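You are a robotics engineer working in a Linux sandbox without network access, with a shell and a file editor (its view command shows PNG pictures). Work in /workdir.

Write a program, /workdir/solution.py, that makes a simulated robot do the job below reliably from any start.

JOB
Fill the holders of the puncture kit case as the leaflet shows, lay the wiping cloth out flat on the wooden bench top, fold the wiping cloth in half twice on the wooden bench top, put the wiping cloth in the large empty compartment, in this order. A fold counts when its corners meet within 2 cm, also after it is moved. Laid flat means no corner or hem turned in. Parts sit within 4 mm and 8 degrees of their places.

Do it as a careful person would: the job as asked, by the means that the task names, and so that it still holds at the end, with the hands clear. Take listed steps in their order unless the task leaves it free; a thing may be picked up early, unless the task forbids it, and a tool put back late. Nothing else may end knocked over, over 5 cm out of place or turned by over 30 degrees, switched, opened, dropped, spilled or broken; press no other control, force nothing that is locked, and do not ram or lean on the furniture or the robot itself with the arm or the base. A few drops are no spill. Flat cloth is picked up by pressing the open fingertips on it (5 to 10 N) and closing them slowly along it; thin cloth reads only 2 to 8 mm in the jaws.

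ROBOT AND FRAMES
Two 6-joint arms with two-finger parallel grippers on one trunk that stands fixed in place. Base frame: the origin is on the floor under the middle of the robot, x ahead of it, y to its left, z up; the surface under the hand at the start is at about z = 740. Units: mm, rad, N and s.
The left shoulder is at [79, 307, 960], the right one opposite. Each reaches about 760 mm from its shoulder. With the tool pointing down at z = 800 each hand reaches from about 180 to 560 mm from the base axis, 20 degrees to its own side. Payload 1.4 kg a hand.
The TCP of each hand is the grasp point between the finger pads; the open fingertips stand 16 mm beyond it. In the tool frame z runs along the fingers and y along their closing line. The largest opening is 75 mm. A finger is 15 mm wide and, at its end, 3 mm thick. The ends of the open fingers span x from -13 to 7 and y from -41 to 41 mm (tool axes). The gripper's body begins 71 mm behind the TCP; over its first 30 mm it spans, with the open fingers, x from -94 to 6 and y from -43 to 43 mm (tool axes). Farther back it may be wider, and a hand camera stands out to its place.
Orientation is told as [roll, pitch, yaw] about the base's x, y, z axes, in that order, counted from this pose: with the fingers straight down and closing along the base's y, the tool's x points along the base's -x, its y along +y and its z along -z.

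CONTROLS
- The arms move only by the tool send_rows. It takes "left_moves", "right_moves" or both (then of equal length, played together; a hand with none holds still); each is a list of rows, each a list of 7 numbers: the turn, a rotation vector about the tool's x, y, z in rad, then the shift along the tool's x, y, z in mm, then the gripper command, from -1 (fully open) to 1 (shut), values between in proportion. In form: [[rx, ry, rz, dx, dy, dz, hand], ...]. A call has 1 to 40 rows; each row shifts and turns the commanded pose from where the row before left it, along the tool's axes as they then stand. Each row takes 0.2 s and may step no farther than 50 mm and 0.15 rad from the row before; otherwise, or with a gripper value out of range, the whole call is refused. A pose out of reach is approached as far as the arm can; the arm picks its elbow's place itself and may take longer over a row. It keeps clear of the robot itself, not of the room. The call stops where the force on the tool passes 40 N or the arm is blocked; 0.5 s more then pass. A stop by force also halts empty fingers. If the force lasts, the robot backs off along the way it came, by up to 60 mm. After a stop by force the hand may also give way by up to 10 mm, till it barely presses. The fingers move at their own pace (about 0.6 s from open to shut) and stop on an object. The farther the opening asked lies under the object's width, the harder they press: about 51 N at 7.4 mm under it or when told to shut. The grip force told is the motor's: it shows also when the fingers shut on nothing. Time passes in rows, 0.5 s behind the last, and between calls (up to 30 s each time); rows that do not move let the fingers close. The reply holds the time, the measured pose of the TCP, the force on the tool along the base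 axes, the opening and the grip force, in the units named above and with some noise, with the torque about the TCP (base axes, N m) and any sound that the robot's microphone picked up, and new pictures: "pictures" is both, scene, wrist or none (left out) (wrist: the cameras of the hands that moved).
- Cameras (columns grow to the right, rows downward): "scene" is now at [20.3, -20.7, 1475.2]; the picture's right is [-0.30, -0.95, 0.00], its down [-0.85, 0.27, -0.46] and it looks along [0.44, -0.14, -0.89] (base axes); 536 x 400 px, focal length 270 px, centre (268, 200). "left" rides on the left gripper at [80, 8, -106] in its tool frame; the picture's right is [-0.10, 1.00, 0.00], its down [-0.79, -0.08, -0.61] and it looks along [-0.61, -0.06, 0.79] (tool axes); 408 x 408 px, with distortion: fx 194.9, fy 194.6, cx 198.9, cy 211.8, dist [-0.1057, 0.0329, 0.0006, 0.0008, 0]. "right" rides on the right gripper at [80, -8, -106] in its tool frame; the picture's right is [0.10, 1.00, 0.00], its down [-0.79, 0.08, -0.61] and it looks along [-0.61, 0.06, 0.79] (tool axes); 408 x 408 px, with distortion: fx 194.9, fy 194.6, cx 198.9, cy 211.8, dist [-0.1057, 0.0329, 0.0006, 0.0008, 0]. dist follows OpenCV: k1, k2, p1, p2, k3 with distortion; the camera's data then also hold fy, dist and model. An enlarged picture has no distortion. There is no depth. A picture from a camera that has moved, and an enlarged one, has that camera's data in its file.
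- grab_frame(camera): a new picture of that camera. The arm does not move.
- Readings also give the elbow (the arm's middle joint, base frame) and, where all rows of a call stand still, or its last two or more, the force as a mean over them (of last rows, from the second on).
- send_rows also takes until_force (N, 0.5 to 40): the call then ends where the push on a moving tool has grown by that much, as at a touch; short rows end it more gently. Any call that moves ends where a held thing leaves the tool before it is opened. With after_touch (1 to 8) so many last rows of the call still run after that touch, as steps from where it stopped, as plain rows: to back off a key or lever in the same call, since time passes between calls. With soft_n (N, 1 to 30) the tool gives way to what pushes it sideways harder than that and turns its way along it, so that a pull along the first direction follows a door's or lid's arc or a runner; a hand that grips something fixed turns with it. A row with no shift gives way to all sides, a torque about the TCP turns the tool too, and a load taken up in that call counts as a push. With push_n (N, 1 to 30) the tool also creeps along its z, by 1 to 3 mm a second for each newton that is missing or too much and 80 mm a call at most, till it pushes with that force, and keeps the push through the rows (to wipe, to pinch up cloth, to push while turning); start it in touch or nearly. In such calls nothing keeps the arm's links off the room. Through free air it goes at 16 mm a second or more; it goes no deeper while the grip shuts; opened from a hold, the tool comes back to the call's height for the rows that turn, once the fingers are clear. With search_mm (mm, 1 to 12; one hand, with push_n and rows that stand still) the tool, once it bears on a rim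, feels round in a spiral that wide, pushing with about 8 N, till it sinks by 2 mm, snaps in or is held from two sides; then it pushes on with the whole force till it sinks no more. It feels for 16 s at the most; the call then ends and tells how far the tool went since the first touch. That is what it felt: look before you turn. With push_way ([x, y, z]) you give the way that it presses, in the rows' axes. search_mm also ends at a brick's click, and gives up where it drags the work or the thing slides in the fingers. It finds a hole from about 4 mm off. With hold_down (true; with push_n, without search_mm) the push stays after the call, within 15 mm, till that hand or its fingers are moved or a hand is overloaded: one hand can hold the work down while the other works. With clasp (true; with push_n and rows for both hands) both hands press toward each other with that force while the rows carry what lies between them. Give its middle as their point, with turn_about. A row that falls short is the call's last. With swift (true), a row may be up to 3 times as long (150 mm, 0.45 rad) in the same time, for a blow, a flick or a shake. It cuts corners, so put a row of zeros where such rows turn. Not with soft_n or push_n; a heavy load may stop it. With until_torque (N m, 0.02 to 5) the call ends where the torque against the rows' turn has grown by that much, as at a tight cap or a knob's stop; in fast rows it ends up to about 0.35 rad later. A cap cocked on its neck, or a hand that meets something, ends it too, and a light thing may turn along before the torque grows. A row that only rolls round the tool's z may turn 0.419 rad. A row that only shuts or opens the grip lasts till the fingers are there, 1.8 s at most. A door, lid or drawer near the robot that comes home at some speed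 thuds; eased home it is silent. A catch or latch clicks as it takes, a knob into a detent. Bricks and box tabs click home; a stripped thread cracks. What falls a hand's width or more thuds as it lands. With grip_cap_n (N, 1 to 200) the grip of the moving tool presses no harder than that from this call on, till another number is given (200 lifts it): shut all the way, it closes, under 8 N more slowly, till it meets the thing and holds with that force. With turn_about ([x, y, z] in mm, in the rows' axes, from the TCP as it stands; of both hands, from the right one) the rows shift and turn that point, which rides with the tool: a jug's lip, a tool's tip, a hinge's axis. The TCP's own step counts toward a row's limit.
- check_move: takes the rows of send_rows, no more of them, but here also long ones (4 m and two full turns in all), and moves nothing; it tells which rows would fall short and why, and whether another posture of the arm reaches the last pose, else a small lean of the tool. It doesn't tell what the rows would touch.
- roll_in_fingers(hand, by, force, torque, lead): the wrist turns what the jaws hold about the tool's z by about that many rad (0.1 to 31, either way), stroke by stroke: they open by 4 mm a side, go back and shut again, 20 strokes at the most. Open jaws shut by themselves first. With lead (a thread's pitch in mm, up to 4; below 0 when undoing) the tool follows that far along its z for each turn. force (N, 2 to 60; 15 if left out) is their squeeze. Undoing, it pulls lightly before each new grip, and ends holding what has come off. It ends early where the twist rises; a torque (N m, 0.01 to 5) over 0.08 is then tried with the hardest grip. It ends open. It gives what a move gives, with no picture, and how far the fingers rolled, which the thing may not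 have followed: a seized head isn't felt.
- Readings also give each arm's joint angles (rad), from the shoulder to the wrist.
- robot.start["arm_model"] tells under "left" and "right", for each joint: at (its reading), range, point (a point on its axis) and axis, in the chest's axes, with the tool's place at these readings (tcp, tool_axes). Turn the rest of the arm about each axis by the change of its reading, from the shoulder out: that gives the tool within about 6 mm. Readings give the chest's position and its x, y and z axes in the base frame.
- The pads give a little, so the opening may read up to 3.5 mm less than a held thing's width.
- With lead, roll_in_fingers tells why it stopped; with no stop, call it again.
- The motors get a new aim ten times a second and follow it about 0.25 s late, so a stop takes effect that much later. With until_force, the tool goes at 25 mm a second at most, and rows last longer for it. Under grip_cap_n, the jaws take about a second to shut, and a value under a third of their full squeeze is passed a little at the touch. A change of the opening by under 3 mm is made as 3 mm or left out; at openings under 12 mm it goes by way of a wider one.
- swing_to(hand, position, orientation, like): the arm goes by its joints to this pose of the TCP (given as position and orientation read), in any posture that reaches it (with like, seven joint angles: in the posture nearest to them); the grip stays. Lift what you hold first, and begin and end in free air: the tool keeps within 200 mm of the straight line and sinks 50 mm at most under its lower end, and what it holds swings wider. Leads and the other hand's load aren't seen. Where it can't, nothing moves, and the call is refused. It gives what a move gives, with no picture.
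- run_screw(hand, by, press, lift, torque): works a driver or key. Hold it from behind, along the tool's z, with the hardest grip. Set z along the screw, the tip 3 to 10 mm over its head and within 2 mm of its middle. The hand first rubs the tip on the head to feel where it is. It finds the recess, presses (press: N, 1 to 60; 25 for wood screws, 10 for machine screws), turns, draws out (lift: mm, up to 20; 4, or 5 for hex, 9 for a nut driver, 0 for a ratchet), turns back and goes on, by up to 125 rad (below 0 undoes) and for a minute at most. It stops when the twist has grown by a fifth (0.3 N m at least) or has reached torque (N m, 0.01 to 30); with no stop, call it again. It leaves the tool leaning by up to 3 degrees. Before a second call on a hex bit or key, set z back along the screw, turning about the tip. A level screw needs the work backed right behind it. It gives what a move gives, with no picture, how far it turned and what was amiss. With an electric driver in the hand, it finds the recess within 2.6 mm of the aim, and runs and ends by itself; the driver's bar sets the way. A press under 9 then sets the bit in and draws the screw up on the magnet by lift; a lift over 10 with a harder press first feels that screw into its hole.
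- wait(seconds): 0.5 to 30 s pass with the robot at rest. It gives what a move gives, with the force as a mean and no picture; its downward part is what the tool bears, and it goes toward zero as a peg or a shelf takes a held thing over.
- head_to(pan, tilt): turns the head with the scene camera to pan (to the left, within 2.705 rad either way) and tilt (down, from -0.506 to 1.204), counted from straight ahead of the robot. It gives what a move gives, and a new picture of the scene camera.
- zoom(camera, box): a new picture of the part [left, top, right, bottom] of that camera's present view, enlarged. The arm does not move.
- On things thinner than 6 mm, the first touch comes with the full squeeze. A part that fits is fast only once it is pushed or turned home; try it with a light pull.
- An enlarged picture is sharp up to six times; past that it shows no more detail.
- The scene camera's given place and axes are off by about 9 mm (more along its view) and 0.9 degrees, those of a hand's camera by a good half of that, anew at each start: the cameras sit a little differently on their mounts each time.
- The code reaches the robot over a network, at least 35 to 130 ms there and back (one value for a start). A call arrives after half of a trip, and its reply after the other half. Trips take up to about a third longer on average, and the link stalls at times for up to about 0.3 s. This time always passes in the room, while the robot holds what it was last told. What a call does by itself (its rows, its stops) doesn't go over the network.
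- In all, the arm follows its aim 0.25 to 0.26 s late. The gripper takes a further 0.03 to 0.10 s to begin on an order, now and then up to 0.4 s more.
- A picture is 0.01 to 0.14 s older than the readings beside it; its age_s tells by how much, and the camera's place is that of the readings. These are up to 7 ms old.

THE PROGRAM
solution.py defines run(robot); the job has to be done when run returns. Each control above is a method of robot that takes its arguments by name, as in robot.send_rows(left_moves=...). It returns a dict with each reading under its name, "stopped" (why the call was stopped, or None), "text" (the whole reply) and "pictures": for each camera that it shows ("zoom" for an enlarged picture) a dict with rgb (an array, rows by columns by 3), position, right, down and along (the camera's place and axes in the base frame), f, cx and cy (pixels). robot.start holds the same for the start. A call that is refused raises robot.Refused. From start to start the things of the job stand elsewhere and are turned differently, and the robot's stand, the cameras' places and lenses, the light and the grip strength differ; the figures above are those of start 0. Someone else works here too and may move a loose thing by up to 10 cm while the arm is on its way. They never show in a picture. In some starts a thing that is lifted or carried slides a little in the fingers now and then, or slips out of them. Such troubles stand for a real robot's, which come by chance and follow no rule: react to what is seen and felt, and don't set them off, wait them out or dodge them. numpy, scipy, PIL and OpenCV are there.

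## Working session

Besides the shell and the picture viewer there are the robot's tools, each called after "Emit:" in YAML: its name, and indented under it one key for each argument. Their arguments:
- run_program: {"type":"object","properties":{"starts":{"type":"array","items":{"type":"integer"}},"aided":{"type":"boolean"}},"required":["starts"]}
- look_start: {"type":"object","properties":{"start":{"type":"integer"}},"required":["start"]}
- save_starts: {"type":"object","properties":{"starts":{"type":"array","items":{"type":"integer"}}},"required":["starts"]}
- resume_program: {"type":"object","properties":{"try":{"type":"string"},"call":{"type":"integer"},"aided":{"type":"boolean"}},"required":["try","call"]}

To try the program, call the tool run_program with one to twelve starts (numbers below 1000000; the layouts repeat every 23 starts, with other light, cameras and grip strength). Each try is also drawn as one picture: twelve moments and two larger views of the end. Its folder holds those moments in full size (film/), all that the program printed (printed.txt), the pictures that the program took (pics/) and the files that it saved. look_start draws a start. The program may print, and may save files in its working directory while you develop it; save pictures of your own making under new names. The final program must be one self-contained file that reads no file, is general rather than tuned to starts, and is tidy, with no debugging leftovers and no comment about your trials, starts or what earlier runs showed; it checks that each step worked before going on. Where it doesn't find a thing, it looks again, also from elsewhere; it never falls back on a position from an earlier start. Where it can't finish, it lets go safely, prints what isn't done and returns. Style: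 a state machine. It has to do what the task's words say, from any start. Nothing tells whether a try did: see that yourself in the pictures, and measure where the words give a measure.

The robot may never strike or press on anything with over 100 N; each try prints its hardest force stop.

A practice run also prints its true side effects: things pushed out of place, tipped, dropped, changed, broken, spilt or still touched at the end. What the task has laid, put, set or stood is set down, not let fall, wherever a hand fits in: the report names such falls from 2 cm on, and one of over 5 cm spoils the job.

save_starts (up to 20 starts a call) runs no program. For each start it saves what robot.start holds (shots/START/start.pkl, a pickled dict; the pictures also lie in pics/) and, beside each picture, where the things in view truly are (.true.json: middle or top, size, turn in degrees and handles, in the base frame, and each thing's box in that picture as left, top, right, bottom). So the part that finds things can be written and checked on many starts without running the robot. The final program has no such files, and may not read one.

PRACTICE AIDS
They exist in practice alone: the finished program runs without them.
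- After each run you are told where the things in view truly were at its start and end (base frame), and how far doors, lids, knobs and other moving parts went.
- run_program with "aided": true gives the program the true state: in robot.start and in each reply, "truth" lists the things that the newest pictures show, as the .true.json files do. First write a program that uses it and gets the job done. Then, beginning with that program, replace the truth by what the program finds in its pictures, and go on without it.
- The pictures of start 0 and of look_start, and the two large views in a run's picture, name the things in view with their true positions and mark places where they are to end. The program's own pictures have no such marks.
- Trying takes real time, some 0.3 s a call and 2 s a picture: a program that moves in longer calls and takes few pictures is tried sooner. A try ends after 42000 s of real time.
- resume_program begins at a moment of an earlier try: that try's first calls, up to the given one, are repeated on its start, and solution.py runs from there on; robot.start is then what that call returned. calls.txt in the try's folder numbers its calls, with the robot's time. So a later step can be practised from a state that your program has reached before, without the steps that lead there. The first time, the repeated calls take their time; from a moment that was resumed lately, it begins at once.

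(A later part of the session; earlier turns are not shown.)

```bash
cd /workdir && cat src/00_head.py src/20_view.py src/30_case.py src/40_parts.py
```

```text
"""Pack a puncture kit: fill the holders, then spread, fold and stow the wiping cloth.

Lengths are in mm and angles in rad. A pose is a 4 x 4 matrix in the base frame.
"""
from collections import namedtuple
from copy import copy
from functools import cached_property
from itertools import chain, product
from operator import itemgetter

import cv2
import numpy as np
from scipy import ndimage
from scipy.spatial import ConvexHull, cKDTree
from scipy.spatial.transform import Rotation

HANDS = ("left", "right")
BENCH_Z = 740.0
EX, EY, EZ = np.eye(3)
by_first = itemgetter(0)


# ----------------------------------------------------------------------------- geometry

def unit(v):
    v = np.asarray(v, float)
    return v / (np.linalg.norm(v, axis=-1, keepdims=True) + 1e-12)


def wrap(angle):
    return (angle + np.pi) % (2 * np.pi) - np.pi


def heading(v):
    return np.arctan2(v[1], v[0])


def level(angle):
    """The level unit vector with this heading."""
    return np.array([np.cos(angle), np.sin(angle), 0.0])


def at_height(point, z):
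    return np.array([point[0], point[1], z], float)


def rot(v):
    return cv2.Rodrigues(np.array(v, float))[0]


def rotvec(R):
    return Rotation.from_matrix(R).as_rotvec()


def turn_between(a, b):
    """The shortest turn from one unit vector to another."""
    return unit(np.cross(a, b) + 1e-9) * np.arccos(np.clip(a @ b, -1, 1))


def pose(R, p):
    T = np.eye(4)
    T[:3, :3], T[:3, 3] = R, p
    return T


def inverse(T):
    return pose(T[:3, :3].T, -T[:3, :3].T @ T[:3, 3])


def apply(T, points):
    return np.asarray(points, float) @ T[:3, :3].T + T[:3, 3]


def shifted(T, by):
    return pose(T[:3, :3], T[:3, 3] + by)


def turned_about(T, turn, point):
    return pose(rot(turn), point) @ shifted(T, -point)


def stepped(T, step):
    """T after a step (turn, shift) along its own axes."""
    return T @ pose(rot(step[:3]), step[3:])


def step_between(A, B):
    D = inverse(A) @ B
    return np.r_[rotvec(D[:3, :3]), D[:3, 3]]


def circle(radius, z, count=32):
    a = np.arange(count) * 2 * np.pi / count
    return np.c_[radius * np.cos(a), radius * np.sin(a), np.full(count, float(z))]


def rectangle(half):
    return np.array([[1, 1, 0], [-1, 1, 0], [-1, -1, 0], [1, -1, 0]]) * [*half, 0]


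def outside(T, half, points):
    """How far points lie outside a level rectangle; negative inside."""
    return (np.abs(apply(inverse(T), points))[..., :2] - half).max(-1)


# ----------------------------------------------------------------------------- pictures

class View:
    """A picture with its camera's lens and pose."""

    def __init__(self, picture):
        self.rgb = np.asarray(picture["rgb"], np.float32)
        self.focal = np.array([picture["f"], picture.get("fy", picture["f"])])
        self.centre = np.array([picture["cx"], picture["cy"]]) - 0.5
        self.dist = np.asarray(picture.get("dist", np.zeros(5)), float)
        u, _, vt = np.linalg.svd(np.c_[picture["right"], picture["down"], picture["along"]])
        self.told = pose(u @ vt, picture["position"])
        self.pose = self.told
        self.size = np.array(self.rgb.shape[1::-1])
        self.clear = np.ones(self.rgb.shape[:2], np.float32)
        self.smooth = cv2.GaussianBlur(self.rgb, (0, 0), 0.8)

    def project(self, points):
        local = (points - self.pose[:3, 3]) @ self.pose[:3, :3]
        xy = np.clip(local[..., :2] / np.maximum(local[..., 2:], 1.0), -8, 8)
        if self.dist.any():
            k1, k2, p1, p2 = self.dist[:4]
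            r2 = (xy ** 2).sum(-1, keepdims=True)
            skew = 2 * (xy @ [p2, p1])[..., None]
            xy = xy * (1 + k1 * r2 + k2 * r2 ** 2 + skew) + r2 * [p2, p1]
        return xy * self.focal + self.centre

    def on_level(self, pixels, z):
        """The points at height z that these pixels show."""
        xy = (np.asarray(pixels, float) - self.centre) / self.focal
        if self.dist.any():
            xy = cv2.undistortPoints(xy.reshape(-1, 1, 2), np.eye(3), self.dist).reshape(xy.shape)
        rays = xy @ self.pose[:3, :2].T + self.pose[:3, 2]
        return self.pose[:3, 3] + rays * (z - self.pose[2, 3]) / np.minimum(rays[..., 2:], -0.02)

    def scale_at(self, point):
        """Pixels per mm."""
        return self.focal[0] / max((point - self.pose[:3, 3]) @ self.pose[:3, 2], 50.0)

    def shows(self, pixels, margin=3):
        inside = ((pixels > margin) & (pixels < self.size - 1 - margin)).all(-1)
        return inside & (sample(self.clear, pixels) > 0.99)

    def faces(self, points):
        return (points - self.pose[:3, 3]) @ self.pose[:3, 2] > 30

    def cover(self, solids, margin=0):
        """A mask of where convex solids appear."""
        mask = np.zeros(self.rgb.shape[:2], np.uint8)
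        for solid in solids:
            hull = cv2.convexHull(np.round(self.project(solid)).astype(np.int32))
            cv2.fillConvexPoly(mask, hull, 1)
            if margin:
                cv2.polylines(mask, [hull], True, 1, 2 * margin + 1)
        return mask > 0

    def hide(self, solids, margin=3):
        self.clear[self.cover(solids, margin)] = 0

    @cached_property
    def blueness(self):
        return (self.smooth[..., 2] - self.smooth[..., 0]) / (self.smooth.sum(-1) + 45)

    @cached_property
    def light(self):
        return cv2.GaussianBlur(((self.rgb[..., 1:] / 255) ** 2.2).mean(-1), (0, 0), 0.8)

    @cached_property
    def shades(self):
        """Each pixel's cell in a 16 x 16 x 16 table of colours."""
        redness, warmth = np.arcsinh(4 * np.array(hues(self.smooth)))
        cells = np.stack([6 + 4 * redness, 6 + 4 * warmth, np.sqrt(self.smooth.max(-1))], -1)
        return np.clip(cells, 0, 15).astype(int) @ [256, 16, 1]

    @cached_property
    def colours(self):
        """Masks of the parts' colours, judged against the wood in the picture."""
        red, green, blue = np.moveaxis(self.smooth, -1, 0)
        redness, warmth = hues(self.smooth)
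        value, depth = self.smooth.max(-1), redness + warmth
        yellowness, orangeness = (2 * green - red - blue) / (green + 150), (red - blue) / (red + 150)
        wood = is_wood(self.smooth) & (self.clear > 0) & (value > 50)

        def of_wood(image, percent, usual):
            return np.percentile(image[wood], percent) if wood.mean() > 0.15 else usual

        yellow = (warmth > 0.9) | (yellowness > of_wood(yellowness, 80, 0.07) + 0.055)
        orange = (depth > 1.5) | (orangeness > of_wood(orangeness, 80, 0.2) + 0.07)
        return {"yellow": yellow & (redness < 0.32 * warmth) & (redness > -0.2) & (warmth > 0.2),
                "orange": orange & (redness > 0.32 * warmth) & (redness < 1.25 * warmth) & (value > 50),
                "green": (redness < -0.2) & (warmth > 0.1),
                "red": (redness > 0.3) & (redness > 0.15 + 1.2 * warmth) & (value > 25),
                "black": (value < 0.6 * of_wood(value, 50, 130)) & (np.abs(depth + 0.08) < 0.35) & (redness > -0.25),
                "white": green > 1.25 * cv2.blur(green, (11, 11)),
                "pale": np.abs(depth + 0.08) < 0.08 + 0.45 * of_wood(depth, 30, 0.5),
                "ground": (warmth > 0.1) & (redness < 0.1 + warmth) & (depth < 1.6) | (self.blueness > 0.1)}


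def sample(image, pixels):
    """Interpolated values of an image at an array of (column, row) places."""
    grid = np.asarray(pixels, np.float32)
    if grid.size == 0:
        return np.zeros(grid.shape[:-1] + image.shape[2:], np.float32)
    values = cv2.remap(image, grid if grid.ndim == 3 else grid.reshape(-1, 1, 2), None,
                       cv2.INTER_LINEAR, borderMode=cv2.BORDER_REPLICATE)
    return values.reshape(grid.shape[:-1] + image.shape[2:])


def profiles(image, pixels, normals, offsets):
    return sample(image, pixels[:, None] + normals[:, None] * offsets[..., None])


def peaks(scores, offsets):
    """For each row of scores, the offset and the height of its highest point."""
    at = np.clip(scores.argmax(1), 1, len(offsets) - 2)
    before, top, after = (scores[np.arange(len(at)), at + k] for k in (-1, 0, 1))
    fine = np.clip(0.5 * (before - after) / np.minimum(before - 2 * top + after, -1e-6), -1, 1)
    height = np.where((top >= before) & (top >= after), top, 0.0)
    return offsets[at] + fine * (offsets[1] - offsets[0]), height


def outline(view, T, solid, spacing=4.0):
    """Points along the outline of a convex solid: on the solid, in the picture, outward normals."""
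    pixels = view.project(apply(T, solid))
    hull = cv2.convexHull(pixels.astype(np.float32), returnPoints=False).ravel()
    hull = np.r_[hull, hull[0]]
    sides = np.diff(pixels[hull], axis=0)
    run = np.r_[0, np.cumsum(np.linalg.norm(sides, axis=1) + 1e-6)]
    count = int(np.clip(run[-1] / spacing, 12, 500))
    at = (np.arange(count) + 0.5) * run[-1] / count
    points = np.stack([np.interp(at, run, solid[hull, k]) for k in range(3)], 1)
    normals = unit(sides[np.searchsorted(run, at) - 1]) @ [[0, -1], [1, 0]]
    return points, view.project(apply(T, points)), normals


class Edges:
    """Model points with the places across their edges at which a view shows them."""

    def __init__(self, view, points, normals, seen, weights):
        keep = weights > 0
        self.view, self.sought = view, len(points)
        self.points, self.normals = points[keep], normals[keep]
        self.seen, self.weights = seen[keep], weights[keep]

    def errors(self, T):
        return ((self.view.project(apply(T, self.points)) - self.seen) * self.normals).sum(1)


def solve_pose(T, edges, prior, prior_info, tolerance):
    """Robust least squares for a pose; gives it with the information that the edges hold."""
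    def errors(at):
        return np.concatenate([e.errors(at) for e in edges])

    weights = np.concatenate([e.weights for e in edges])
    nudges = np.diag([1e-4] * 3 + [1e-2] * 3)
    for limit in (2.0 * tolerance, 1.4 * tolerance, tolerance):
        error = errors(T)
        slope = np.stack([(errors(stepped(T, n)) - error) / n.sum() for n in nudges], 1)
        weighted = slope.T * (weights / (1 + (error / limit) ** 2) ** 2 / max(tolerance, 1.0) ** 2)
        info = weighted @ slope
        pull = weighted @ error + prior_info @ step_between(prior, T)
        T = stepped(T, -np.linalg.solve(info + prior_info, pull))
    return T, info


def agreement(T, edges, tolerance=1.5):
    """How many of the model's points lie on an edge, and how many were sought."""
    return sum((np.abs(e.errors(T)) < tolerance).sum() for e in edges), sum(e.sought for e in edges)


def spread_info(turn, shift):
    return np.diag(1.0 / np.r_[np.broadcast_to(turn, 3), np.broadcast_to(shift, 3)] ** 2)


def level_grid(centre, half, pitch, z):
    """A square of points at height z: rows run along x, columns along y."""
    steps = np.arange(-half, half + pitch / 2, pitch)
    x, y = np.meshgrid(centre[0] + steps, centre[1] + steps, indexing="ij")
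    return np.stack([x, y, np.full_like(x, z)], -1)



def disc(radius):
    return cv2.getStructuringElement(cv2.MORPH_ELLIPSE, (2 * radius + 1, 2 * radius + 1))


def morph(mask, kind, radius):
    return cv2.morphologyEx(mask.astype(np.uint8), kind, disc(max(int(round(radius)), 1))) > 0


def largest(mask):
    labels, _ = ndimage.label(mask)
    return labels == np.bincount(labels.ravel(), minlength=2)[1:].argmax() + 1


def hues(rgb):
    """How much red outweighs green, and green blue."""
    red, green, blue = np.moveaxis(np.log(rgb + 4), -1, 0)
    return red - green, green - blue


def is_wood(rgb):
    redness, warmth = hues(rgb)
    return (warmth > 0.1) & (warmth < 0.6) & (redness > -0.03) & (redness < 0.1 + 0.8 * warmth)

# ----------------------------------------------------------------------------- the case
# Its frame lies on the bench under its middle, with x toward the large compartment.

CASE_HALF = np.array([195.0, 100.0])
CASE_FLOOR, CASE_HEIGHT = 4.0, 22.0
DIVIDER_X, SLOT_X, RING_X, COMPARTMENT_X = -2.0, -66.3, -158.1, 95.5
# y, half width, half length, wall height
SLOTS = [(69, 10.1, 53.0, 6.5), (23, 10.1, 53.0, 6.5), (-23, 11.4, 44.0, 9.7), (-69, 11.4, 44.0, 9.7)]
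RINGS = [(61, 23.25), (-9, 16.5), (-68, 13.5)]  # y, inner radius
WALL, RING_HEIGHT, FINGER_GAP = 3.8, 6.6, 16.0


def case_shell():
    rings = []
    for inset, z in ((3, 3), (1.3, 5), (0, 10), (0, 20), (0.8, 21.6)):
        corner = circle(12 - inset, z) @ rot(EZ * 0.001).T
        rings.append(corner + np.sign(corner) * [*(CASE_HALF - 12), 0])
    return np.concatenate(rings)


def case_walls():
    """Points on the upright faces inside the case: x, y, normal x, normal y, height."""
    rows = []

    def face(start, end, normal, height, count):
        rows.extend([*p, *normal, height] for p in np.linspace(start, end, count))

    for y, width, length, height in SLOTS:
        for end in (-1, 1):
            gap, inner, outer = (SLOT_X + end * d for d in (FINGER_GAP + 3, length, length + WALL))
            face((inner, y - 8), (inner, y + 8), (-end, 0), height, 6)
            face((outer, y - 11), (outer, y + 11), (end, 0), height, 8)
            for side in (-1, 1):
                near, far = y + side * width, y + side * (width + WALL)
                face((gap, near), (inner - 3 * end, near), (0, -side), height, 9)
                face((gap, far), (inner, far), (0, side), height, 10)
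    for y, radius in RINGS:
        for out in circle(1, 0, 40)[:, :2]:
            rows.append([*((RING_X, y) + out * radius), *-out, RING_HEIGHT])
            rows.append([*((RING_X, y) + out * (radius + WALL)), *out, RING_HEIGHT])
    for end in (-1, 1):
        x = DIVIDER_X + end * WALL / 2
        face((x, -88), (x, 88), (end, 0), 17.1, 40)
    return np.array(rows, float)


CASE_SHELL, CASE_WALLS = case_shell(), case_walls()
CASE_RIM = np.linspace(rectangle(CASE_HALF - 3), np.roll(rectangle(CASE_HALF - 3), 1, 0), 90).reshape(-1, 3)
CASE_TOPS = np.r_[CASE_WALLS[:, [0, 1, 4]] + EZ * CASE_FLOOR, CASE_RIM + EZ * CASE_HEIGHT]


def shell_edges(view, T, reach):
    """The case's outline: blue inside, wood outside."""
    points, pixels, normals = outline(view, T, CASE_SHELL, 5.0)
    keep = view.shows(pixels) & view.faces(apply(T, points))
    points, pixels, normals = points[keep], pixels[keep], normals[keep]
    offsets = np.arange(-reach - 1, reach + 1.5)
    blue = np.clip(view.blueness, -0.12, 0.12)
    inside, outside = (profiles(blue, pixels, normals, offsets + d) for d in (-2, 2))
    found, height = peaks(np.minimum(inside, -outside) + 0.3 * (inside - outside), offsets)
    return Edges(view, points, normals, pixels + normals * found[:, None], (height > 0.05) * 0.2)


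def wall_edges(view, T, reach):
    """The walls inside the case: dark bands between their lit tops and the floor."""
    foot = np.c_[CASE_WALLS[:, :2], np.full(len(CASE_WALLS), CASE_FLOOR)]
    top = foot + EZ * CASE_WALLS[:, 4:]
    facing = np.c_[CASE_WALLS[:, 2:4], np.zeros(len(top))]
    at_top, at_foot, along = (view.project(apply(T, p)) for p in (top, foot, top + np.cross(EZ, facing)))
    normals = unit(along - at_top) @ [[0, -1], [1, 0]]
    width = ((at_foot - at_top) * normals).sum(1)
    normals, width = normals * np.sign(width)[:, None], np.abs(width)
    eye = apply(inverse(T), view.pose[:3, 3])
    keep = ((((eye - top) * facing).sum(1) > 0) & (width > 0.5) & view.faces(apply(T, top))
            & view.shows(at_top) & view.shows(at_foot))
    top, foot, normals, width = top[keep], foot[keep], normals[keep], width[keep, None]
    middle = (at_top + at_foot)[keep] / 2

    offsets = np.arange(-reach - 1, reach + 1.2, 0.5)
    half = np.maximum(width / 2, 1.3)
    above, upper, lower, below = (profiles(view.light, middle, normals, offsets + d)
                                  for d in (-half - 1, 1 - half, half - 1, half + 1))
    found, height = peaks(above - upper + np.clip(7.5 - width, 0.3, 1) * (below - lower), offsets)
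    beside = found[:, None] + np.c_[-half - 2, half + 2]
    contrast = height / (profiles(view.light, middle, normals, beside).mean(1) + 0.02)
    contrast *= (profiles(view.blueness, middle, normals, beside) > 0.03).all(1)
    points = np.where(width > 6.5, top, (top + foot) / 2)
    seen = view.project(apply(T, points)) + normals * found[:, None]
    return Edges(view, points, normals, seen, np.clip((contrast - 0.09) / 0.3, 0, 1))


def fit_case(view, guess, rough=()):
    """The case's pose in a view, its information, and the share of its walls that were found."""
    T, loose = guess, spread_info(0.1, 30)
    for reach in rough:
        T, _ = solve_pose(T, [shell_edges(view, T, reach)], guess, loose / 10, reach / 2)
    for reach in (6, 4, 3, 2, 2):
        edges = [wall_edges(view, T, reach), shell_edges(view, T, reach)]
        T, info = solve_pose(T, edges, guess, loose, reach / 3)
    good, sought = agreement(T, edges[:1], 1.0)
    return T, info, good / max(sought, 80)


def fit_case_widely(view, guess, turn, enough=0.85):
    """As fit_case, when the camera may be turned by that much from where it is thought to be."""
    best = None
    for about in ((0, 0), (1, 0), (-1, 0), (0, 1), (0, -1), (1, 1), (1, -1), (-1, 1), (-1, -1)):
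        start = stepped(view.pose, np.r_[about, 0, 0, 0, 0] * turn) @ inverse(view.pose) @ guess
        for rough in ((), (30, 30, 20, 20, 12, 8, 6)):
            fit = fit_case(view, start, rough)
            if best is None or fit[2] > best[2]:
                best = fit
            if best[2] > enough:
                return fit_case(view, best[0])
    return fit_case(view, best[0])


def spot_case(view):
    """The rough pose of a blue rectangle of the case's size, either way round, or None."""
    pitch = 5.0
    grid = level_grid((500, -100), 750, pitch, BENCH_Z + 15)
    pixels = view.project(grid)
    blue = np.clip((sample(view.blueness, pixels) - 0.05) / 0.1, -1, 1) * view.shows(pixels)
    blue[grid[..., 0] < 60] = 0
    patch = level_grid((0, 0), 250, pitch, 0)
    best, found = 0.45, None
    for yaw in np.radians(np.arange(-90, 90, 2)):
        beyond = (np.abs(patch @ rot(EZ * yaw))[..., :2] - CASE_HALF).max(-1)
        kernel = (2.0 * (beyond < 0) - (beyond < 25)).astype(np.float32)
        score = cv2.filter2D(blue.astype(np.float32), -1, kernel, borderType=cv2.BORDER_CONSTANT)
        if score.max() > best * np.abs(kernel).sum():
            best = score.max() / np.abs(kernel).sum()
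            found = pose(rot(EZ * yaw), [*grid.reshape(-1, 3)[score.argmax(), :2], BENCH_Z])
    return found



# ----------------------------------------------------------------------------- the parts
# A part's frame lies in its middle. Round parts have z as their axis; the fingers close along y.

class Solid:
    """A convex piece of a part, of one colour."""

    def __init__(self, colour, points):
        self.colour, self.points = colour, np.asarray(points, float)
        self.middle = self.points.mean(0)
        self.planes = np.unique(np.round(ConvexHull(self.points).equations, 5), axis=0)

    def top(self, T):
        """The corners of its faces that look upward."""
        planes = self.planes[self.planes[:, :3] @ T[2, :3] > 0.4]
        return self.points[(np.abs(self.points @ planes[:, :3].T + planes[:, 3]) < 0.01).any(1)]

    def blocks(self, points, eye):
        """Which points it hides from an eye."""
        rate = unit(eye - points) @ self.planes[:, :3].T + 1e-9
        crossing = -(points @ self.planes[:, :3].T + self.planes[:, 3] + 0.15) / rate
        return np.where(rate < 0, crossing, 0).max(1) < np.where(rate > 0, crossing, np.inf).min(1)


def lathed(colour, *profile):
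    return Solid(colour, np.concatenate([circle(radius, z) for z, radius in profile]))


def prism(colour, width, *profile):
    return Solid(colour, [[x, y * width / 2, z] for x, z in profile for y in (-1, 1)])


UPRIGHT, LYING = np.eye(3), rot(EY * np.pi / 2)


class Kind:
    """A kind of part: its shape, the ways it can rest, where it is gripped and where it belongs.

    The first solid has the colour by which it is found; the first stance is the one in its holder.
    The fingertips go `sink` below the point `grip`.
    """

    def __init__(self, name, solids, stances, holders, grip, sink, is_round=True):
        self.name, self.solids, self.stances, self.is_round = name, solids, stances, is_round
        self.grip, self.sink, self.colour = np.array(grip, float), sink, solids[0].colour
        self.corners = np.concatenate([solid.points for solid in solids])
        self.width = np.ptp(self.corners[:, 1])
        self.radius = np.linalg.norm(self.corners, axis=1).max()
        self.seats = [self.resting(stances[0], 0.0, [x, y, CASE_FLOOR]) for x, y in holders]
        cells = np.stack(np.meshgrid(*(np.linspace(-h, h, int(h / 3) + 2) for h in self.corners.max(0))), -1)
        cells = cells.reshape(-1, 3)
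        inside = [(cells @ s.planes[:, :3].T + s.planes[:, 3]).max(1) < 1 for s in solids]
        self.cloud = cells[np.any(inside, 0)]

    def resting(self, stance, yaw, ground):
        return pose(rot(EZ * yaw) @ stance, ground - EZ * (self.corners @ stance[2]).min())

    def spins_freely(self, R):
        return self.is_round and abs(R[2, 2]) > 0.7

    def lean(self, T, stance=None):
        """The least turn that takes a pose into a stance, by default the one in the holder."""
        stance = self.stances[0] if stance is None else stance
        if self.is_round and not self.spins_freely(stance):
            return turn_between(T[:3, 2], level(heading(T[:3, 2])))
        return turn_between(T[:3, :3] @ stance[2], EZ)

    def misfit(self, T, seat):
        """The distance and the angle by which a pose differs from a seat."""
        turn = turn_between(T[:3, 2], seat[:3, 2]) if self.is_round else step_between(T, seat)[:3]
        return np.linalg.norm(T[:3, 3] - seat[:3, 3]), np.linalg.norm(turn)

    def variants(self, T):
        """The poses that look the same and have their y about level."""
        if not self.is_round:
            return [T]
        start = -np.arctan2(T[2, 1], -T[2, 0])
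        spun = [T @ pose(rot(EZ * (start + a)), 0) for a in np.radians(np.arange(0, 360, 15))]
        return [S for S in spun if abs(S[2, 1]) < 0.14]


LEVER = Kind("tyre lever",
             [prism("yellow", 17, (-52, -6), (41, -6), (41, -2), (20, 6), (-48, 5.5), (-52, 2.5)),
              prism("yellow", 17, (40, -6), (52, -6), (52, -2.3), (40, -2))],
             [UPRIGHT, rot(EX * np.pi / 2), rot(-EX * np.pi / 2)],
             [(SLOT_X, slot[0]) for slot in SLOTS[:2]], (0, 0, 0), 2.5, is_round=False)
CARTRIDGE = Kind("gas cartridge",
                 [lathed("green", (-24.5, 11.1), (8.2, 11.1)),
                  lathed("pale", (-43, 0.5), (-42.2, 4.2), (-39.8, 7.8), (-36.2, 10.2), (-32, 11), (-24.5, 11)),
                  lathed("pale", (8.2, 11), (16.8, 11), (21.7, 9), (30, 4.4)), lathed("pale", (30, 4.4), (43, 4.5))],
                 [LYING], [(SLOT_X, slot[0]) for slot in SLOTS[2:]], (0, 0, -2), 5.5)
TIN = Kind("patch tin", [lathed("red", (6, 23), (10, 23), (11, 22)), lathed(None, (-11, 22.5), (6, 22.5)),
                         lathed("white", (11, 20.2), (11.05, 20.2)), lathed("red", (11.05, 18.9), (11.1, 18.9))],
           [UPRIGHT, LYING], [(RING_X, RINGS[0][0])], (0, 0, 0), 1.0)
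KEY = Kind("spoke key", [lathed("black", (-8, 15.9), (8, 15.9))],
           [UPRIGHT, LYING], [(RING_X, RINGS[1][0])], (0, 0, 0), -0.5)
GLUE = Kind("glue bottle",
            [lathed("orange", (-19.5, 13.2), (2, 13.2)), lathed("orange", (14.4, 7.8), (26, 7.8)),
             lathed("pale", (-26, 12), (-25, 13), (-19.5, 13)), lathed("pale", (2, 13), (7.8, 13), (14.4, 6.6))],
            [UPRIGHT, LYING], [(RING_X, RINGS[2][0])], (0, 0, -3), 8.0)
KINDS = (LEVER, CARTRIDGE, TIN, KEY, GLUE)  # in the leaflet's order


def showing(view, kind, T):
    """The corners of what shows of each solid.

    The key's sides mirror the ground, and a lever's are often lost in their own shade.
    """
    whole = {solid: solid.points for solid in kind.solids if solid.colour}
    if kind not in (LEVER, KEY):
        return whole
    tops = {solid: solid.top(T) for solid in kind.solids}
    if kind is KEY:
        return tops
    body, top = (view.cover([apply(T, p) for p in shape.values()]) & (view.clear > 0) for shape in (whole, tops))
    if not top.any() or not (body & ~top).any():
        return whole
    return whole if np.median(view.light[body & ~top]) > 0.35 * np.median(view.light[top]) else tops


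def patches(view, shapes, T, border=9.0):
    """Where each colour of a part appears, and the background around it."""
    eye = apply(inverse(T), view.pose[:3, 3])
    masks, taken = {}, view.clear == 0
    for solid in sorted(shapes, key=lambda s: abs(s.middle[2] - eye[2])):
        own = view.cover([apply(T, shapes[solid])])
        masks[solid.colour] = masks.get(solid.colour, False) | own & ~taken
        taken = taken | own
    return masks, view.cover([apply(T, p) for p in shapes.values()], int(border * view.scale_at(T[:3, 3]))) & ~taken


def likeness(view, kind, T):
    """How well the colours in a view agree with a part at a pose, from 0 to 1."""
    masks, around = patches(view, showing(view, kind, T), T)
    around &= ~view.cover([apply(T, solid.points) for solid in kind.solids])
    near = np.any([around, *masks.values()], 0)
    overlaps = [(own & view.colours[c]).sum() / ((own | near & view.colours[c]).sum() + 30) 
                for c, own in masks.items() if c != "white"]
    return np.mean(overlaps) * min(2.5 * (view.colours["ground"][around].sum() + 1) / (around.sum() + 1), 1)


def part_edges(view, kind, T, reach):
    """The outlines of a part's colours, which are told from their surroundings as they now appear."""
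    shapes = showing(view, kind, T)
    masks, around = patches(view, shapes, T)
    near = np.any([around, *masks.values()], 0)
    eye, offsets = apply(inverse(T), view.pose[:3, 3]), np.arange(-reach - 1, reach + 1.2, 0.5)
    belongs, edges = {}, []
    for colour, own in masks.items():
        inside, outside = (ndimage.gaussian_filter(
            np.bincount(view.shades[m], minlength=4096).reshape(16, 16, 16) / (m.sum() + 1), 0.5).ravel()
            for m in (own, near & ~own))
        odds = (inside / (inside + outside + 1e-5)).astype(np.float32)
        belongs[colour] = 0.7 * odds[view.shades] + np.float32(0.3) * view.colours[colour]
    for solid in shapes:
        points, pixels, normals = outline(view, T, shapes[solid])
        keep = view.shows(pixels) & (sample(masks[solid.colour].astype(np.uint8), pixels + 2 * normals) == 0)
        for neighbour in kind.solids:
            keep &= ~neighbour.blocks(points, eye)
        keep &= (kind is not TIN) | (points[:, 2] > 7)  # its lid fades into its mirroring side
        points, pixels, normals = points[keep], pixels[keep], normals[keep]
        fall = sum(-np.sign(d) * profiles(belongs[solid.colour], pixels, normals, offsets + d) for d in (-4, -2, 2, 4))
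        before, after = (profiles(view.smooth, pixels, normals, offsets + d) for d in (-1, 1))
        sharpness = np.linalg.norm(after - before, axis=-1) ** 0.3 * (1 - 0.004 * np.abs(offsets))
        found, height = peaks(np.clip(fall, 0, 1.2) * sharpness, offsets)
        edges.append(Edges(view, points, normals, pixels + normals * found[:, None], np.clip(height / 2 - 0.4, 0, 1)))
    return edges


WIDE, CLOSE = (14, 9, 6, 4, 2.5, 1.5, 1.2), (7, 4, 3, 2, 1.2, 1)


def fit_part(view, kind, guess, prior_info, reaches=WIDE):
    """A part's pose in a view, and how well it fits, from 0 to 1. The reaches are in mm."""
    T, scale = guess, view.scale_at(guess[:3, 3])
    for reach in reaches:
        reach = max(reach * scale, 2.0)
        edges = part_edges(view, kind, T, reach)
        T, _ = solve_pose(T, edges, guess, 12 * prior_info / max(reach / 3, 1) ** 2, reach / 3)
    good, sought = agreement(T, edges, max(0.45 * scale, 1.0))
    return T, np.sqrt(good / max(sought, 20) * likeness(view, kind, T))


def resting_info(T, slant, height):
    """What is known of a part that rests on something: about its slant and its height."""
    to_part = np.kron(np.eye(2), T[:3, :3].T)
    return to_part @ spread_info([slant, slant, 1.0], [30, 30, height]) @ to_part.T


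def blobs(view, kind, z):
    """The middles, as pixels, of patches that have a kind's colour and could be of its size."""
    scale = view.scale_at(view.on_level(view.centre, z))
    mask = morph(view.colours[kind.colour] & (view.clear > 0), cv2.MORPH_CLOSE, kind.width * scale / 9)
    mask = morph(ndimage.binary_fill_holes(mask), cv2.MORPH_OPEN, kind.width * scale / 7)
    found = []
    for ring in cv2.findContours(mask.astype(np.uint8), cv2.RETR_EXTERNAL, cv2.CHAIN_APPROX_SIMPLE)[0]:
        middle, sides, _ = cv2.minAreaRect(view.on_level(ring[:, 0], z)[:, :2].astype(np.float32))
        whole = (ring > 0).all() and (ring < view.size - 1).all()
        if whole and 0.3 * kind.width < min(sides) and 0.42 * kind.radius < max(sides) < 3.2 * kind.radius:
            found.append(view.project(at_height(middle, z)))
    return found


def guesses(view, kind, pixel, ground):
    """The few resting poses that best explain a patch of a kind's colour."""
    poses = []
    for stance in kind.stances:
        tried = []
        for middle in [s.middle for s in kind.solids if s.colour == kind.colour] if kind.is_round else [kind.grip]:
            for yaw in np.radians([0] if kind.spins_freely(stance) else np.arange(0, 360, 10)):
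                T = kind.resting(stance, yaw, EZ * ground)
                anchor = apply(T, middle)
                T = shifted(T, view.on_level(pixel, anchor[2]) - anchor)
                tried.append((likeness(view, kind, T), yaw, T))
        best = max(tried, key=by_first)
        poses += [best] + sorted((t for t in tried if np.cos(t[1] - best[1]) < 0), key=by_first)[-1:]
    return [T for score, _, T in poses if score > max(0.7 * max(poses, key=by_first)[0], 0.15)]
```

```bash
cd /workdir && cat src/55_layout.py src/60_calib.py src/70_rig.py
```

```text
# ----------------------------------------------------------------------------- what lies where

class Part:
    def __init__(self, kind, T, score=1.0):
        self.kind, self.pose, self.score = kind, T, score

    @property
    def place(self):
        return self.pose[:3, 3]


class Layout:
    """The things on the bench, as far as they have been seen."""

    def __init__(self, calibration):
        self.case = calibration.case
        self.board, self.parts, self.cloth = None, [], np.zeros((0, 3))

    def ground(self, points):
        """The height of the bench, the board or the case's floor under points."""
        heights = BENCH_Z + CASE_FLOOR * (outside(self.case(), CASE_HALF, points) < 0)
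        if self.board is None:
            return heights
        return np.where(outside(self.board, BOARD_HALF, points) < 0, BOARD_TOP, heights)

    def on_pegs(self, points):
        """Whether any point is on the pegs between which the board holds cartridges."""
        return cKDTree(apply(self.board, BOARD_PEGS)[:, :2]).query(points[:, :2])[0].min() < 5

    def walls(self):
        return apply(self.case(), CASE_TOPS)

    def clutter(self, but=None):
        """Points on the loose things."""
        return np.concatenate([self.cloth[::4] + EZ * 12] + [apply(p.pose, p.kind.cloud) for p in self.parts if p is not but])

    def is_flat_under(self, kind, T):
        if self.board is None or cKDTree(self.walls()[:, :2]).query(apply(T, kind.cloud)[:, :2])[0].min() < 5:
            return False
        return self.ground(T[:3, 3] + circle(12, 0, 8)).min() >= self.ground(apply(T, kind.cloud)).max()

    def find(self, view, kind, near=None):
        """The parts of a kind that a view shows, the clearest first."""
        found = []
        for pixel in blobs(view, kind, BENCH_Z + 18):
            spot = view.on_level(pixel, BENCH_Z + 18)
            if 140 < spot[0] < 720 and (near is None or np.linalg.norm(spot - near) < 45):
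                fits = [part for T in guesses(view, kind, pixel, self.ground(spot)) for part in self._fit(view, kind, T)]
                fits.sort(key=lambda part: 0.03 * np.linalg.norm(kind.lean(part.pose)) - part.score)
                trace("fits", kind.name, np.array([p.score for p in fits])[:5], level=2)
                found += [part for part in fits[:1] if part.score > 0.42]
        found.sort(key=lambda part: -part.score)
        return [part for k, part in enumerate(found)
                if all(np.linalg.norm(part.place - p.place) > 0.9 * kind.width for p in found[:k])]

    def _fit(self, view, kind, T):
        slant, rolls = 0.08 if kind is CARTRIDGE else 0.03, (0,)
        if not self.is_flat_under(kind, T):
            slant, rolls = 0.45, (0,) if kind.is_round else (0, -0.6, 0.6)
        info = resting_info(T, slant, 5 + 10 * slant)
        return [Part(kind, *fit_part(view, kind, T @ pose(rot(EX * roll), 0), info)) for roll in rolls]

    def seat(self, kind, number):
        return self.case() @ kind.seats[number]

# ----------------------------------------------------------------------------- calibration

def find_fingertips(views, mount, opening):
    """Both fingertips' pixels, from views in which only the background differs, or None."""
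    view = copy(views[0])
    view.pose = mount
    values = np.array([v.rgb.max(-1) for v in views])
    brightest = np.percentile(values, 75, axis=0).astype(np.float32)
    tips = []
    for side in (-1, 1):
        tip = (FINGERTIP + EY * opening / 2) * [1, side, 1]
        upward = unit(np.cross(EY, tip - mount[:3, 3]))
        rows, columns = np.mgrid[20:-26:-0.25, -22:22:0.25]
        pixels = view.project(tip + rows[..., None] * upward + columns[..., None] * EY)
        patch = sample(brightest, pixels)
        dark, bright = np.percentile(patch[-8:], 5), np.median(patch[:80])
        labels, count = ndimage.label(patch < 0.4 * dark + 0.6 * bright)
        if count == 0 or bright < dark + 40:
            return None
        finger = labels == np.bincount(labels[-8:].ravel(), minlength=2)[1:].argmax() + 1
        top = finger.any(1).argmax()
        band = np.nonzero(finger[top + 4:top + 8])[1]
        if top == 0 or not 4 <= len(band) / 4 <= 24:
            return None
        tips.append(pixels[top, int(round(band.mean()))])
    return np.array(tips)


class Calibration:
    """A Kalman filter over the errors of the arms and cameras, with the case as its landmark.

    Each arm has joint offsets (6), shifts of its base and wrist (3 + 3), the error of its
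    camera's mount (6) and the sag of three joints.
    """
    SCENE, CASE = slice(0, 6), slice(6, 9)
    ARM = {"left": slice(9, 30), "right": slice(30, 51)}
    SAG = np.array([0.0017, 0.0012, 0.006])

    def __init__(self, mounts):
        arm = [0.012, 0.02, 0.02, 0.05, 0.04, 0.04, 18, 12, 10, 3, 3, 3,
               0.01, 0.01, 0.01, 5, 5, 5, 0.001, 0.002, 0.004]
        self.mounts = mounts
        self.state = np.zeros(51)
        self.cov = np.diag(np.r_[[0.011] * 3, 6, 6, 12, 1, 500, 500, arm, arm] ** 2)

    def tool(self, hand, reading, state=None):
        """Where a hand truly is when it reads this pose."""
        errors = (self.state if state is None else state)[self.ARM[hand]]
        q = joints(hand, reading)
        wrist = 1.9 * np.cos(q[1:4].sum())
        elbow = wrist + 5.3 * np.cos(q[1] + q[2] - 0.24)
        load = np.array([elbow + 8.6 * np.sin(q[1]), elbow, wrist])
        links = LINKS.copy()
        links[[0, 4]] += errors[6:12].reshape(2, 3)
        bent = q + errors[:6] + np.r_[0, (self.SAG + errors[18:]) * (load - [7, 5, 0]), 0, 0]
        return link_frames(hand, bent, links)[-1] @ inverse(link_frames(hand, q)[-1]) @ reading

    def reading_for(self, hand, target):
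        reading = target
        for _ in range(3):
            reading = reading @ inverse(self.tool(hand, reading)) @ target
        return reading

    def mount(self, hand, state=None):
        return stepped(self.mounts[hand], (self.state if state is None else state)[self.ARM[hand]][12:18])

    def camera(self, name, told, state=None):
        """Where a camera truly is when it is told to be there."""
        state = self.state if state is None else state
        if name == "scene":
            return stepped(told, state[self.SCENE])
        return self.tool(name, told @ inverse(self.mounts[name]), state) @ self.mount(name, state)

    def case(self, state=None):
        yaw, x, y = (self.state if state is None else state)[self.CASE]
        return pose(rot(EZ * yaw), [x, y, BENCH_Z])

    def move_case(self, T):
        """Forget where the case was; it is now about there."""
        self.state[self.CASE] = heading(T[:3, 0]), T[0, 3], T[1, 3]
        self.cov[self.CASE, :] = self.cov[:, self.CASE] = 0
        self.cov[self.CASE, self.CASE] = np.diag([0.1, 30, 30]) ** 2

    def unsettle_case(self):
        """The case has been touched and may have moved a little."""
        self.cov[self.CASE, self.CASE] += np.diag([0.01, 1.5, 1.5]) ** 2

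    def see_case(self, name, view, T, info):
        """Take in a fit of the case; False if it contradicts what is known."""
        seen = inverse(view.pose) @ T
        eye = inverse(seen)[:3, 3]
        swing = np.r_[np.eye(3), np.cross(eye, np.eye(3)).T]
        turn, shift = (0.0005, 0.3) if name == "scene" else (0.004, 0.8)
        noise = (2.0 * np.linalg.inv(info + spread_info(0.1, 30)) + turn ** 2 * swing @ swing.T
                 + np.diag([0.001] * 3 + [shift] * 3) ** 2)
        own = self.SCENE if name == "scene" else self.ARM[name]
        return self._update(
            lambda x: step_between(seen, inverse(self.camera(name, view.told, x)) @ self.case(x)),
            noise, np.r_[own, self.CASE])

    def see_fingertips(self, hand, view, pixels, opening):
        tips = (FINGERTIP + EY * opening / 2) * [[1, -1, 1], [1, 1, 1]]
        view = copy(view)

        def residual(x):
            view.pose = self.mount(hand, x)
            return (view.project(tips) - pixels).ravel()

        return self._update(residual, 0.4 ** 2 * np.eye(4), np.r_[self.ARM[hand]][12:18])

    def _update(self, residual, noise, involved):
        state = self.state.copy()
        for _ in range(3):
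            error = residual(state)
            slope = np.zeros((len(error), len(state)))
            for k in involved:
                slope[:, k] = (residual(state + 1e-4 * (np.arange(len(state)) == k)) - error) / 1e-4
            surprise = error + slope @ (self.state - state)
            weight = np.linalg.inv(slope @ self.cov @ slope.T + noise)
            gain = self.cov @ slope.T @ weight
            state = self.state - gain @ surprise
        self.surprise = surprise @ weight @ surprise
        if self.surprise > 60:
            return False
        rest = np.eye(len(state)) - gain @ slope
        self.state, self.cov = state, rest @ self.cov @ rest.T + gain @ noise @ gain.T
        return True


# ----------------------------------------------------------------------------- the robot

GIVE = 2.0  # mm that a hand yields to a newton


class Setback(Exception):
    """A step did not come out as it should."""


def other(hand):
    return "right" if hand == "left" else "left"


class Rig:
    """The robot's controls in terms of true poses."""

    def __init__(self, robot):
        self.robot = robot
        self.last = robot.start
        self.aim = {hand: self.reading(hand) for hand in HANDS}
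        self.astray = dict.fromkeys(HANDS, False)
        self.jaws = {hand: min(self.width(hand), 75.0) for hand in HANDS}
        self.whole = {camera: View(self._frame(camera)) for camera in ("scene", *HANDS)}
        self.calibration = Calibration({hand: inverse(self.reading(hand)) @ self.whole[hand].told for hand in HANDS})

    # Readings

    def reading(self, hand):
        turn = Rotation.from_euler("xyz", self.last[hand + "_orientation"]).as_matrix()
        return pose(turn @ DOWN, self.last[hand + "_position"])

    def at(self, hand):
        return self.calibration.tool(hand, self.reading(hand))

    def width(self, hand):
        return self.last[hand + "_grip_width"]

    def force(self, hand):
        return np.array(self.last[hand + "_wrist_force"])

    def margin(self, hand, T, room=0.0):
        """The joints' margin at a pose, and so many mm farther from the shoulder."""
        reading = self.calibration.reading_for(hand, T)
        beyond = shifted(reading, rot(EZ * bearing(hand, T[:3, 3])) @ EX * room)
        return min(reach_margin(hand, reading), reach_margin(hand, beyond))

    # Pictures

    def _frame(self, camera):
        return self.robot.grab_frame(camera=camera)["pictures"][camera]

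    def _view(self, camera, picture):
        view = View(picture)
        view.pose = self.calibration.camera(camera, view.told)
        if camera == "scene":
            view.hide([DECK] + [solid for hand in HANDS for solid in self._arm_solids(hand)])
        else:
            tool = view.pose @ inverse(self.calibration.mount(camera))
            view.hide([apply(tool, s) for s in finger_solids(self.width(camera)) + [PALM]],
                      int(1 + 1.5 * view.scale_at(tool[:3, 3])))
        return view

    def _arm_solids(self, hand):
        frames = link_frames(hand, joints(hand, self.reading(hand)))
        ball = 55 * np.r_[circle(1, 0, 8), circle(0.7, 0.7, 8), circle(0.7, -0.7, 8)]
        tool = self.at(hand)
        spine = [f[:3, 3] for f in frames[1:5]] + [apply(tool, [-44, 0, -110])]
        camera = apply(tool, self.calibration.mount(hand)[:3, 3])
        return ([np.r_[ball + a, ball + b] for a, b in zip(spine, spine[1:])]
                + [apply(tool, s) for s in finger_solids(self.width(hand)) + [PALM]]
                + [np.r_[ball * 0.35 + camera, ball * 0.35 + spine[-1]]])

    def look(self, camera):
        self.whole[camera] = self._view(camera, self._frame(camera))
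        return self.whole[camera]

    def turn_head(self, pan, tilt):
        self.robot.head_to(pan=float(pan), tilt=float(tilt))
        return self.look("scene")

    def zoom(self, camera, box):
        picture = self.robot.zoom(camera=camera, box=[int(round(b)) for b in box])["pictures"]["zoom"]
        return self._view(camera, picture)

    def zoom_on(self, points, margin, camera="scene"):
        """An enlarged picture of some points and so many mm around them."""
        view = copy(self.whole[camera])
        told = view.told if camera == "scene" else self.reading(camera) @ self.calibration.mounts[camera]
        view.pose = self.calibration.camera(camera, told)
        ring = circle(margin, 0, 8) @ view.pose[:3, :3].T
        pixels = view.project(np.reshape(points, (-1, 1, 3)) + ring).reshape(-1, 2)
        low = np.clip(pixels.min(0), 0, view.size - 30)
        return self.zoom(camera, np.r_[low, np.clip(pixels.max(0), low + 30, view.size)])

    # Moves

    def _rows(self, hand, start, end, count):
        turn = rotvec(start[:3, :3].T @ end[:3, :3]) / count
        shift = start[:3, :3].T @ (end[:3, 3] - start[:3, 3]) / count
        return [[*turn, *(rot(-turn * k) @ shift), 1 - self.jaws[hand] / 37.5] for k in range(count)]

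    def send(self, rows, loaded=False, **options):
        """Play rows for one or both hands; gives why they were stopped, or None.

        The commanded poses are kept track of, and set right by the readings unless a load
        holds the hands off them.
        """
        for first in range(0, max(map(len, rows.values())), 40):
            batch = {hand: [[float(x) for x in row] for row in own[first:first + 40]]
                     for hand, own in rows.items()}
            self.last = self.robot.send_rows(**{h + "_moves": r for h, r in batch.items()}, **options)
            stopped = self.last["stopped"] or next(
                (f"{key}: {why}" for key, why in self.last.items() if "out of reach" in key), None)
            for hand, own in batch.items():
                for row in own:
                    self.aim[hand] = stepped(self.aim[hand], row[:6])
                lag = step_between(self.aim[hand], self.reading(hand))
                trace("lag", hand, lag * [57, 57, 57, 1, 1, 1], self.force(hand), list(options), stopped, level=2)
                self.astray[hand] = np.linalg.norm(lag[3:]) > 7 or np.linalg.norm(lag[:3]) > 0.04
                if stopped or "push_n" in options:
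                    self.aim[hand] = self.reading(hand)
                    if not stopped:
                        way = np.array(options["push_way"]) * GIVE * options["push_n"]
                        self.aim[hand] = stepped(self.aim[hand], np.r_[0, 0, 0, way])
                elif not loaded:
                    self.aim[hand] = stepped(self.aim[hand], lag * (1.0 if self.astray[hand] else 0.25))
            if stopped:
                break
        return stopped

    def move(self, paths, speed=150.0, rest=0, **options):
        """Take hands through equally long lists of poses, at so many mm a second."""
        aims = {hand: [self.aim[hand]] + [self.calibration.reading_for(hand, T) for T in path]
                for hand, path in paths.items()}
        rows = {hand: [] for hand in paths}
        for k in range(len(next(iter(paths.values())))):
            steps = np.array([step_between(a[k], a[k + 1]) for a in aims.values()])
            count = int(np.ceil(max(np.linalg.norm(steps[:, 3:], axis=1).max() / (0.2 * speed),
                                    np.linalg.norm(steps[:, :3], axis=1).max() / 0.145, 1)))
            for hand, a in aims.items():
                rows[hand] += self._rows(hand, a[k], a[k + 1], count)
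        for hand in rows:
            rows[hand] += self.still(hand, rest)
        return self.send(rows, **options)

    def go(self, paths, speed=150.0, rest=0, loaded=False):
        """As move, for a way that has to be free."""
        stopped = self.move(paths, speed, rest, loaded=loaded)
        if not stopped and not loaded and any(self.astray[hand] for hand in paths):
            stopped = self.move({hand: path[-1:] for hand, path in paths.items()}, speed, rest)
        if stopped:
            raise Setback(f"a move was stopped: {stopped}")

    def ease(self, hand, target, tolerance, step=50.0):
        """Work the soft arm onto a nearby pose, correcting its aim by the readings.

        It sinks by a step at most at a time, and only while it is about over the pose.
        """
        goal = self.calibration.reading_for(hand, target)
        for _ in range(16):
            now = self.reading(hand)
            turn, way = step_between(now, goal)[:3], goal[:3, 3] - now[:3, 3]
            aside = np.linalg.norm(np.r_[way[:2], turn * 30])
            trace("ease", way, aside, level=2)
            if aside < tolerance and abs(way[2]) < 0.8 + tolerance:
                return
            way[2] = max(way[2], -step * min(tolerance / aside, 1) ** 2)
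            count = int(np.linalg.norm(np.r_[way / 10, turn / 0.1])) + 1
            aim = shifted(stepped(self.aim[hand], np.r_[turn, 0, 0, 0]), way)
            stopped = self.send({hand: self._rows(hand, self.aim[hand], aim, count) + self.still(hand, 1)}, loaded=True)
            if stopped or np.linalg.norm(self.aim[hand][:3, 3] - self.reading(hand)[:3, 3]) > 10:
                return

    def can_go(self, hand, path):
        """Whether the robot itself finds these poses in reach, one after the other."""
        aims = [self.aim[hand]] + [self.calibration.reading_for(hand, T) for T in path]
        rows = [[float(x) for x in self._rows(hand, a, b, 1)[0]] for a, b in zip(aims, aims[1:])]
        return "fall short" not in self.robot.check_move(**{hand + "_moves": rows})["text"]

    def still(self, hand, count):
        return [[0.0] * 6 + [1 - self.jaws[hand] / 37.5]] * count

    def set_jaws(self, hand, opening, rows=1, **options):
        """Bring the fingers to an opening, evenly over so many rows."""
        widths = np.linspace(min(self.width(hand), 75.0), opening, rows + 1)[1:]
        self.jaws[hand] = opening
        return self.send({hand: [[0.0] * 6 + [min(1 - w / 37.5, 1.0)] for w in widths]}, **options)

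    def work_jaws(self, hand, opening, target):
        """Open or shut the fingers slowly while the hand goes to a pose."""
        end = self.calibration.reading_for(hand, target)
        for _ in range(4):
            start = min(self.width(hand), 75.0)
            count = max(int(abs(opening - start) / 4.5), 1)
            self.jaws[hand] = opening
            rows = zip(self._rows(hand, self.aim[hand], end, count), np.linspace(start, opening, count + 1)[1:])
            if not self.send({hand: [row[:6] + [1 - w / 37.5] for row, w in rows]}, loaded=True):
                break

    def route(self, hand, target, height, start=None):
        """Poses that lead up to a height, across it by the joints, and down to a target."""
        start = self.at(hand) if start is None else start
        ends = [self.raised(hand, T, height) for T in (start, target)]
        first, last = (joints(hand, T) for T in ends)
        count = int(np.abs(last - first).max() / 0.5) + 1
        path = [ends[0]] if start[2, 3] < height - 3 else []
        for share in np.arange(1, count) / count:
            T = link_frames(hand, first + (last - first) * share)[-1]
            T[2, 3] = max(T[2, 3], min(ends[0][2, 3], ends[1][2, 3]))
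            path.append(T)
        return path + ([ends[1]] if target[2, 3] < height - 3 else []) + [target]

    def raised(self, hand, T, height):
        """T lifted to a height, leaning outward as far as the arm needs there."""
        if T[2, 3] >= height:
            return T
        lifted = shifted(T, EZ * (height - T[2, 3]))
        across = rot(EZ * bearing(hand, T[:3, 3])) @ EY
        for lean in np.arange(0, 0.65, 0.1):
            leaning = pose(rot(-across * lean) @ T[:3, :3], lifted[:3, 3])
            if self.margin(hand, leaning) > min(0.12, self.margin(hand, T)):
                return leaning
        return lifted

    def travel(self, hand, target, height=870.0, speed=200.0, rest=0):
        self.go({hand: self.route(hand, target, height)}, speed, rest)

    def park(self, *hands):
        for hand in hands:
            if np.linalg.norm(self.at(hand)[:3, 3] - PARKED[hand][:3, 3]) > 50:
                self.travel(hand, PARKED[hand], 900.0, 240.0)
```

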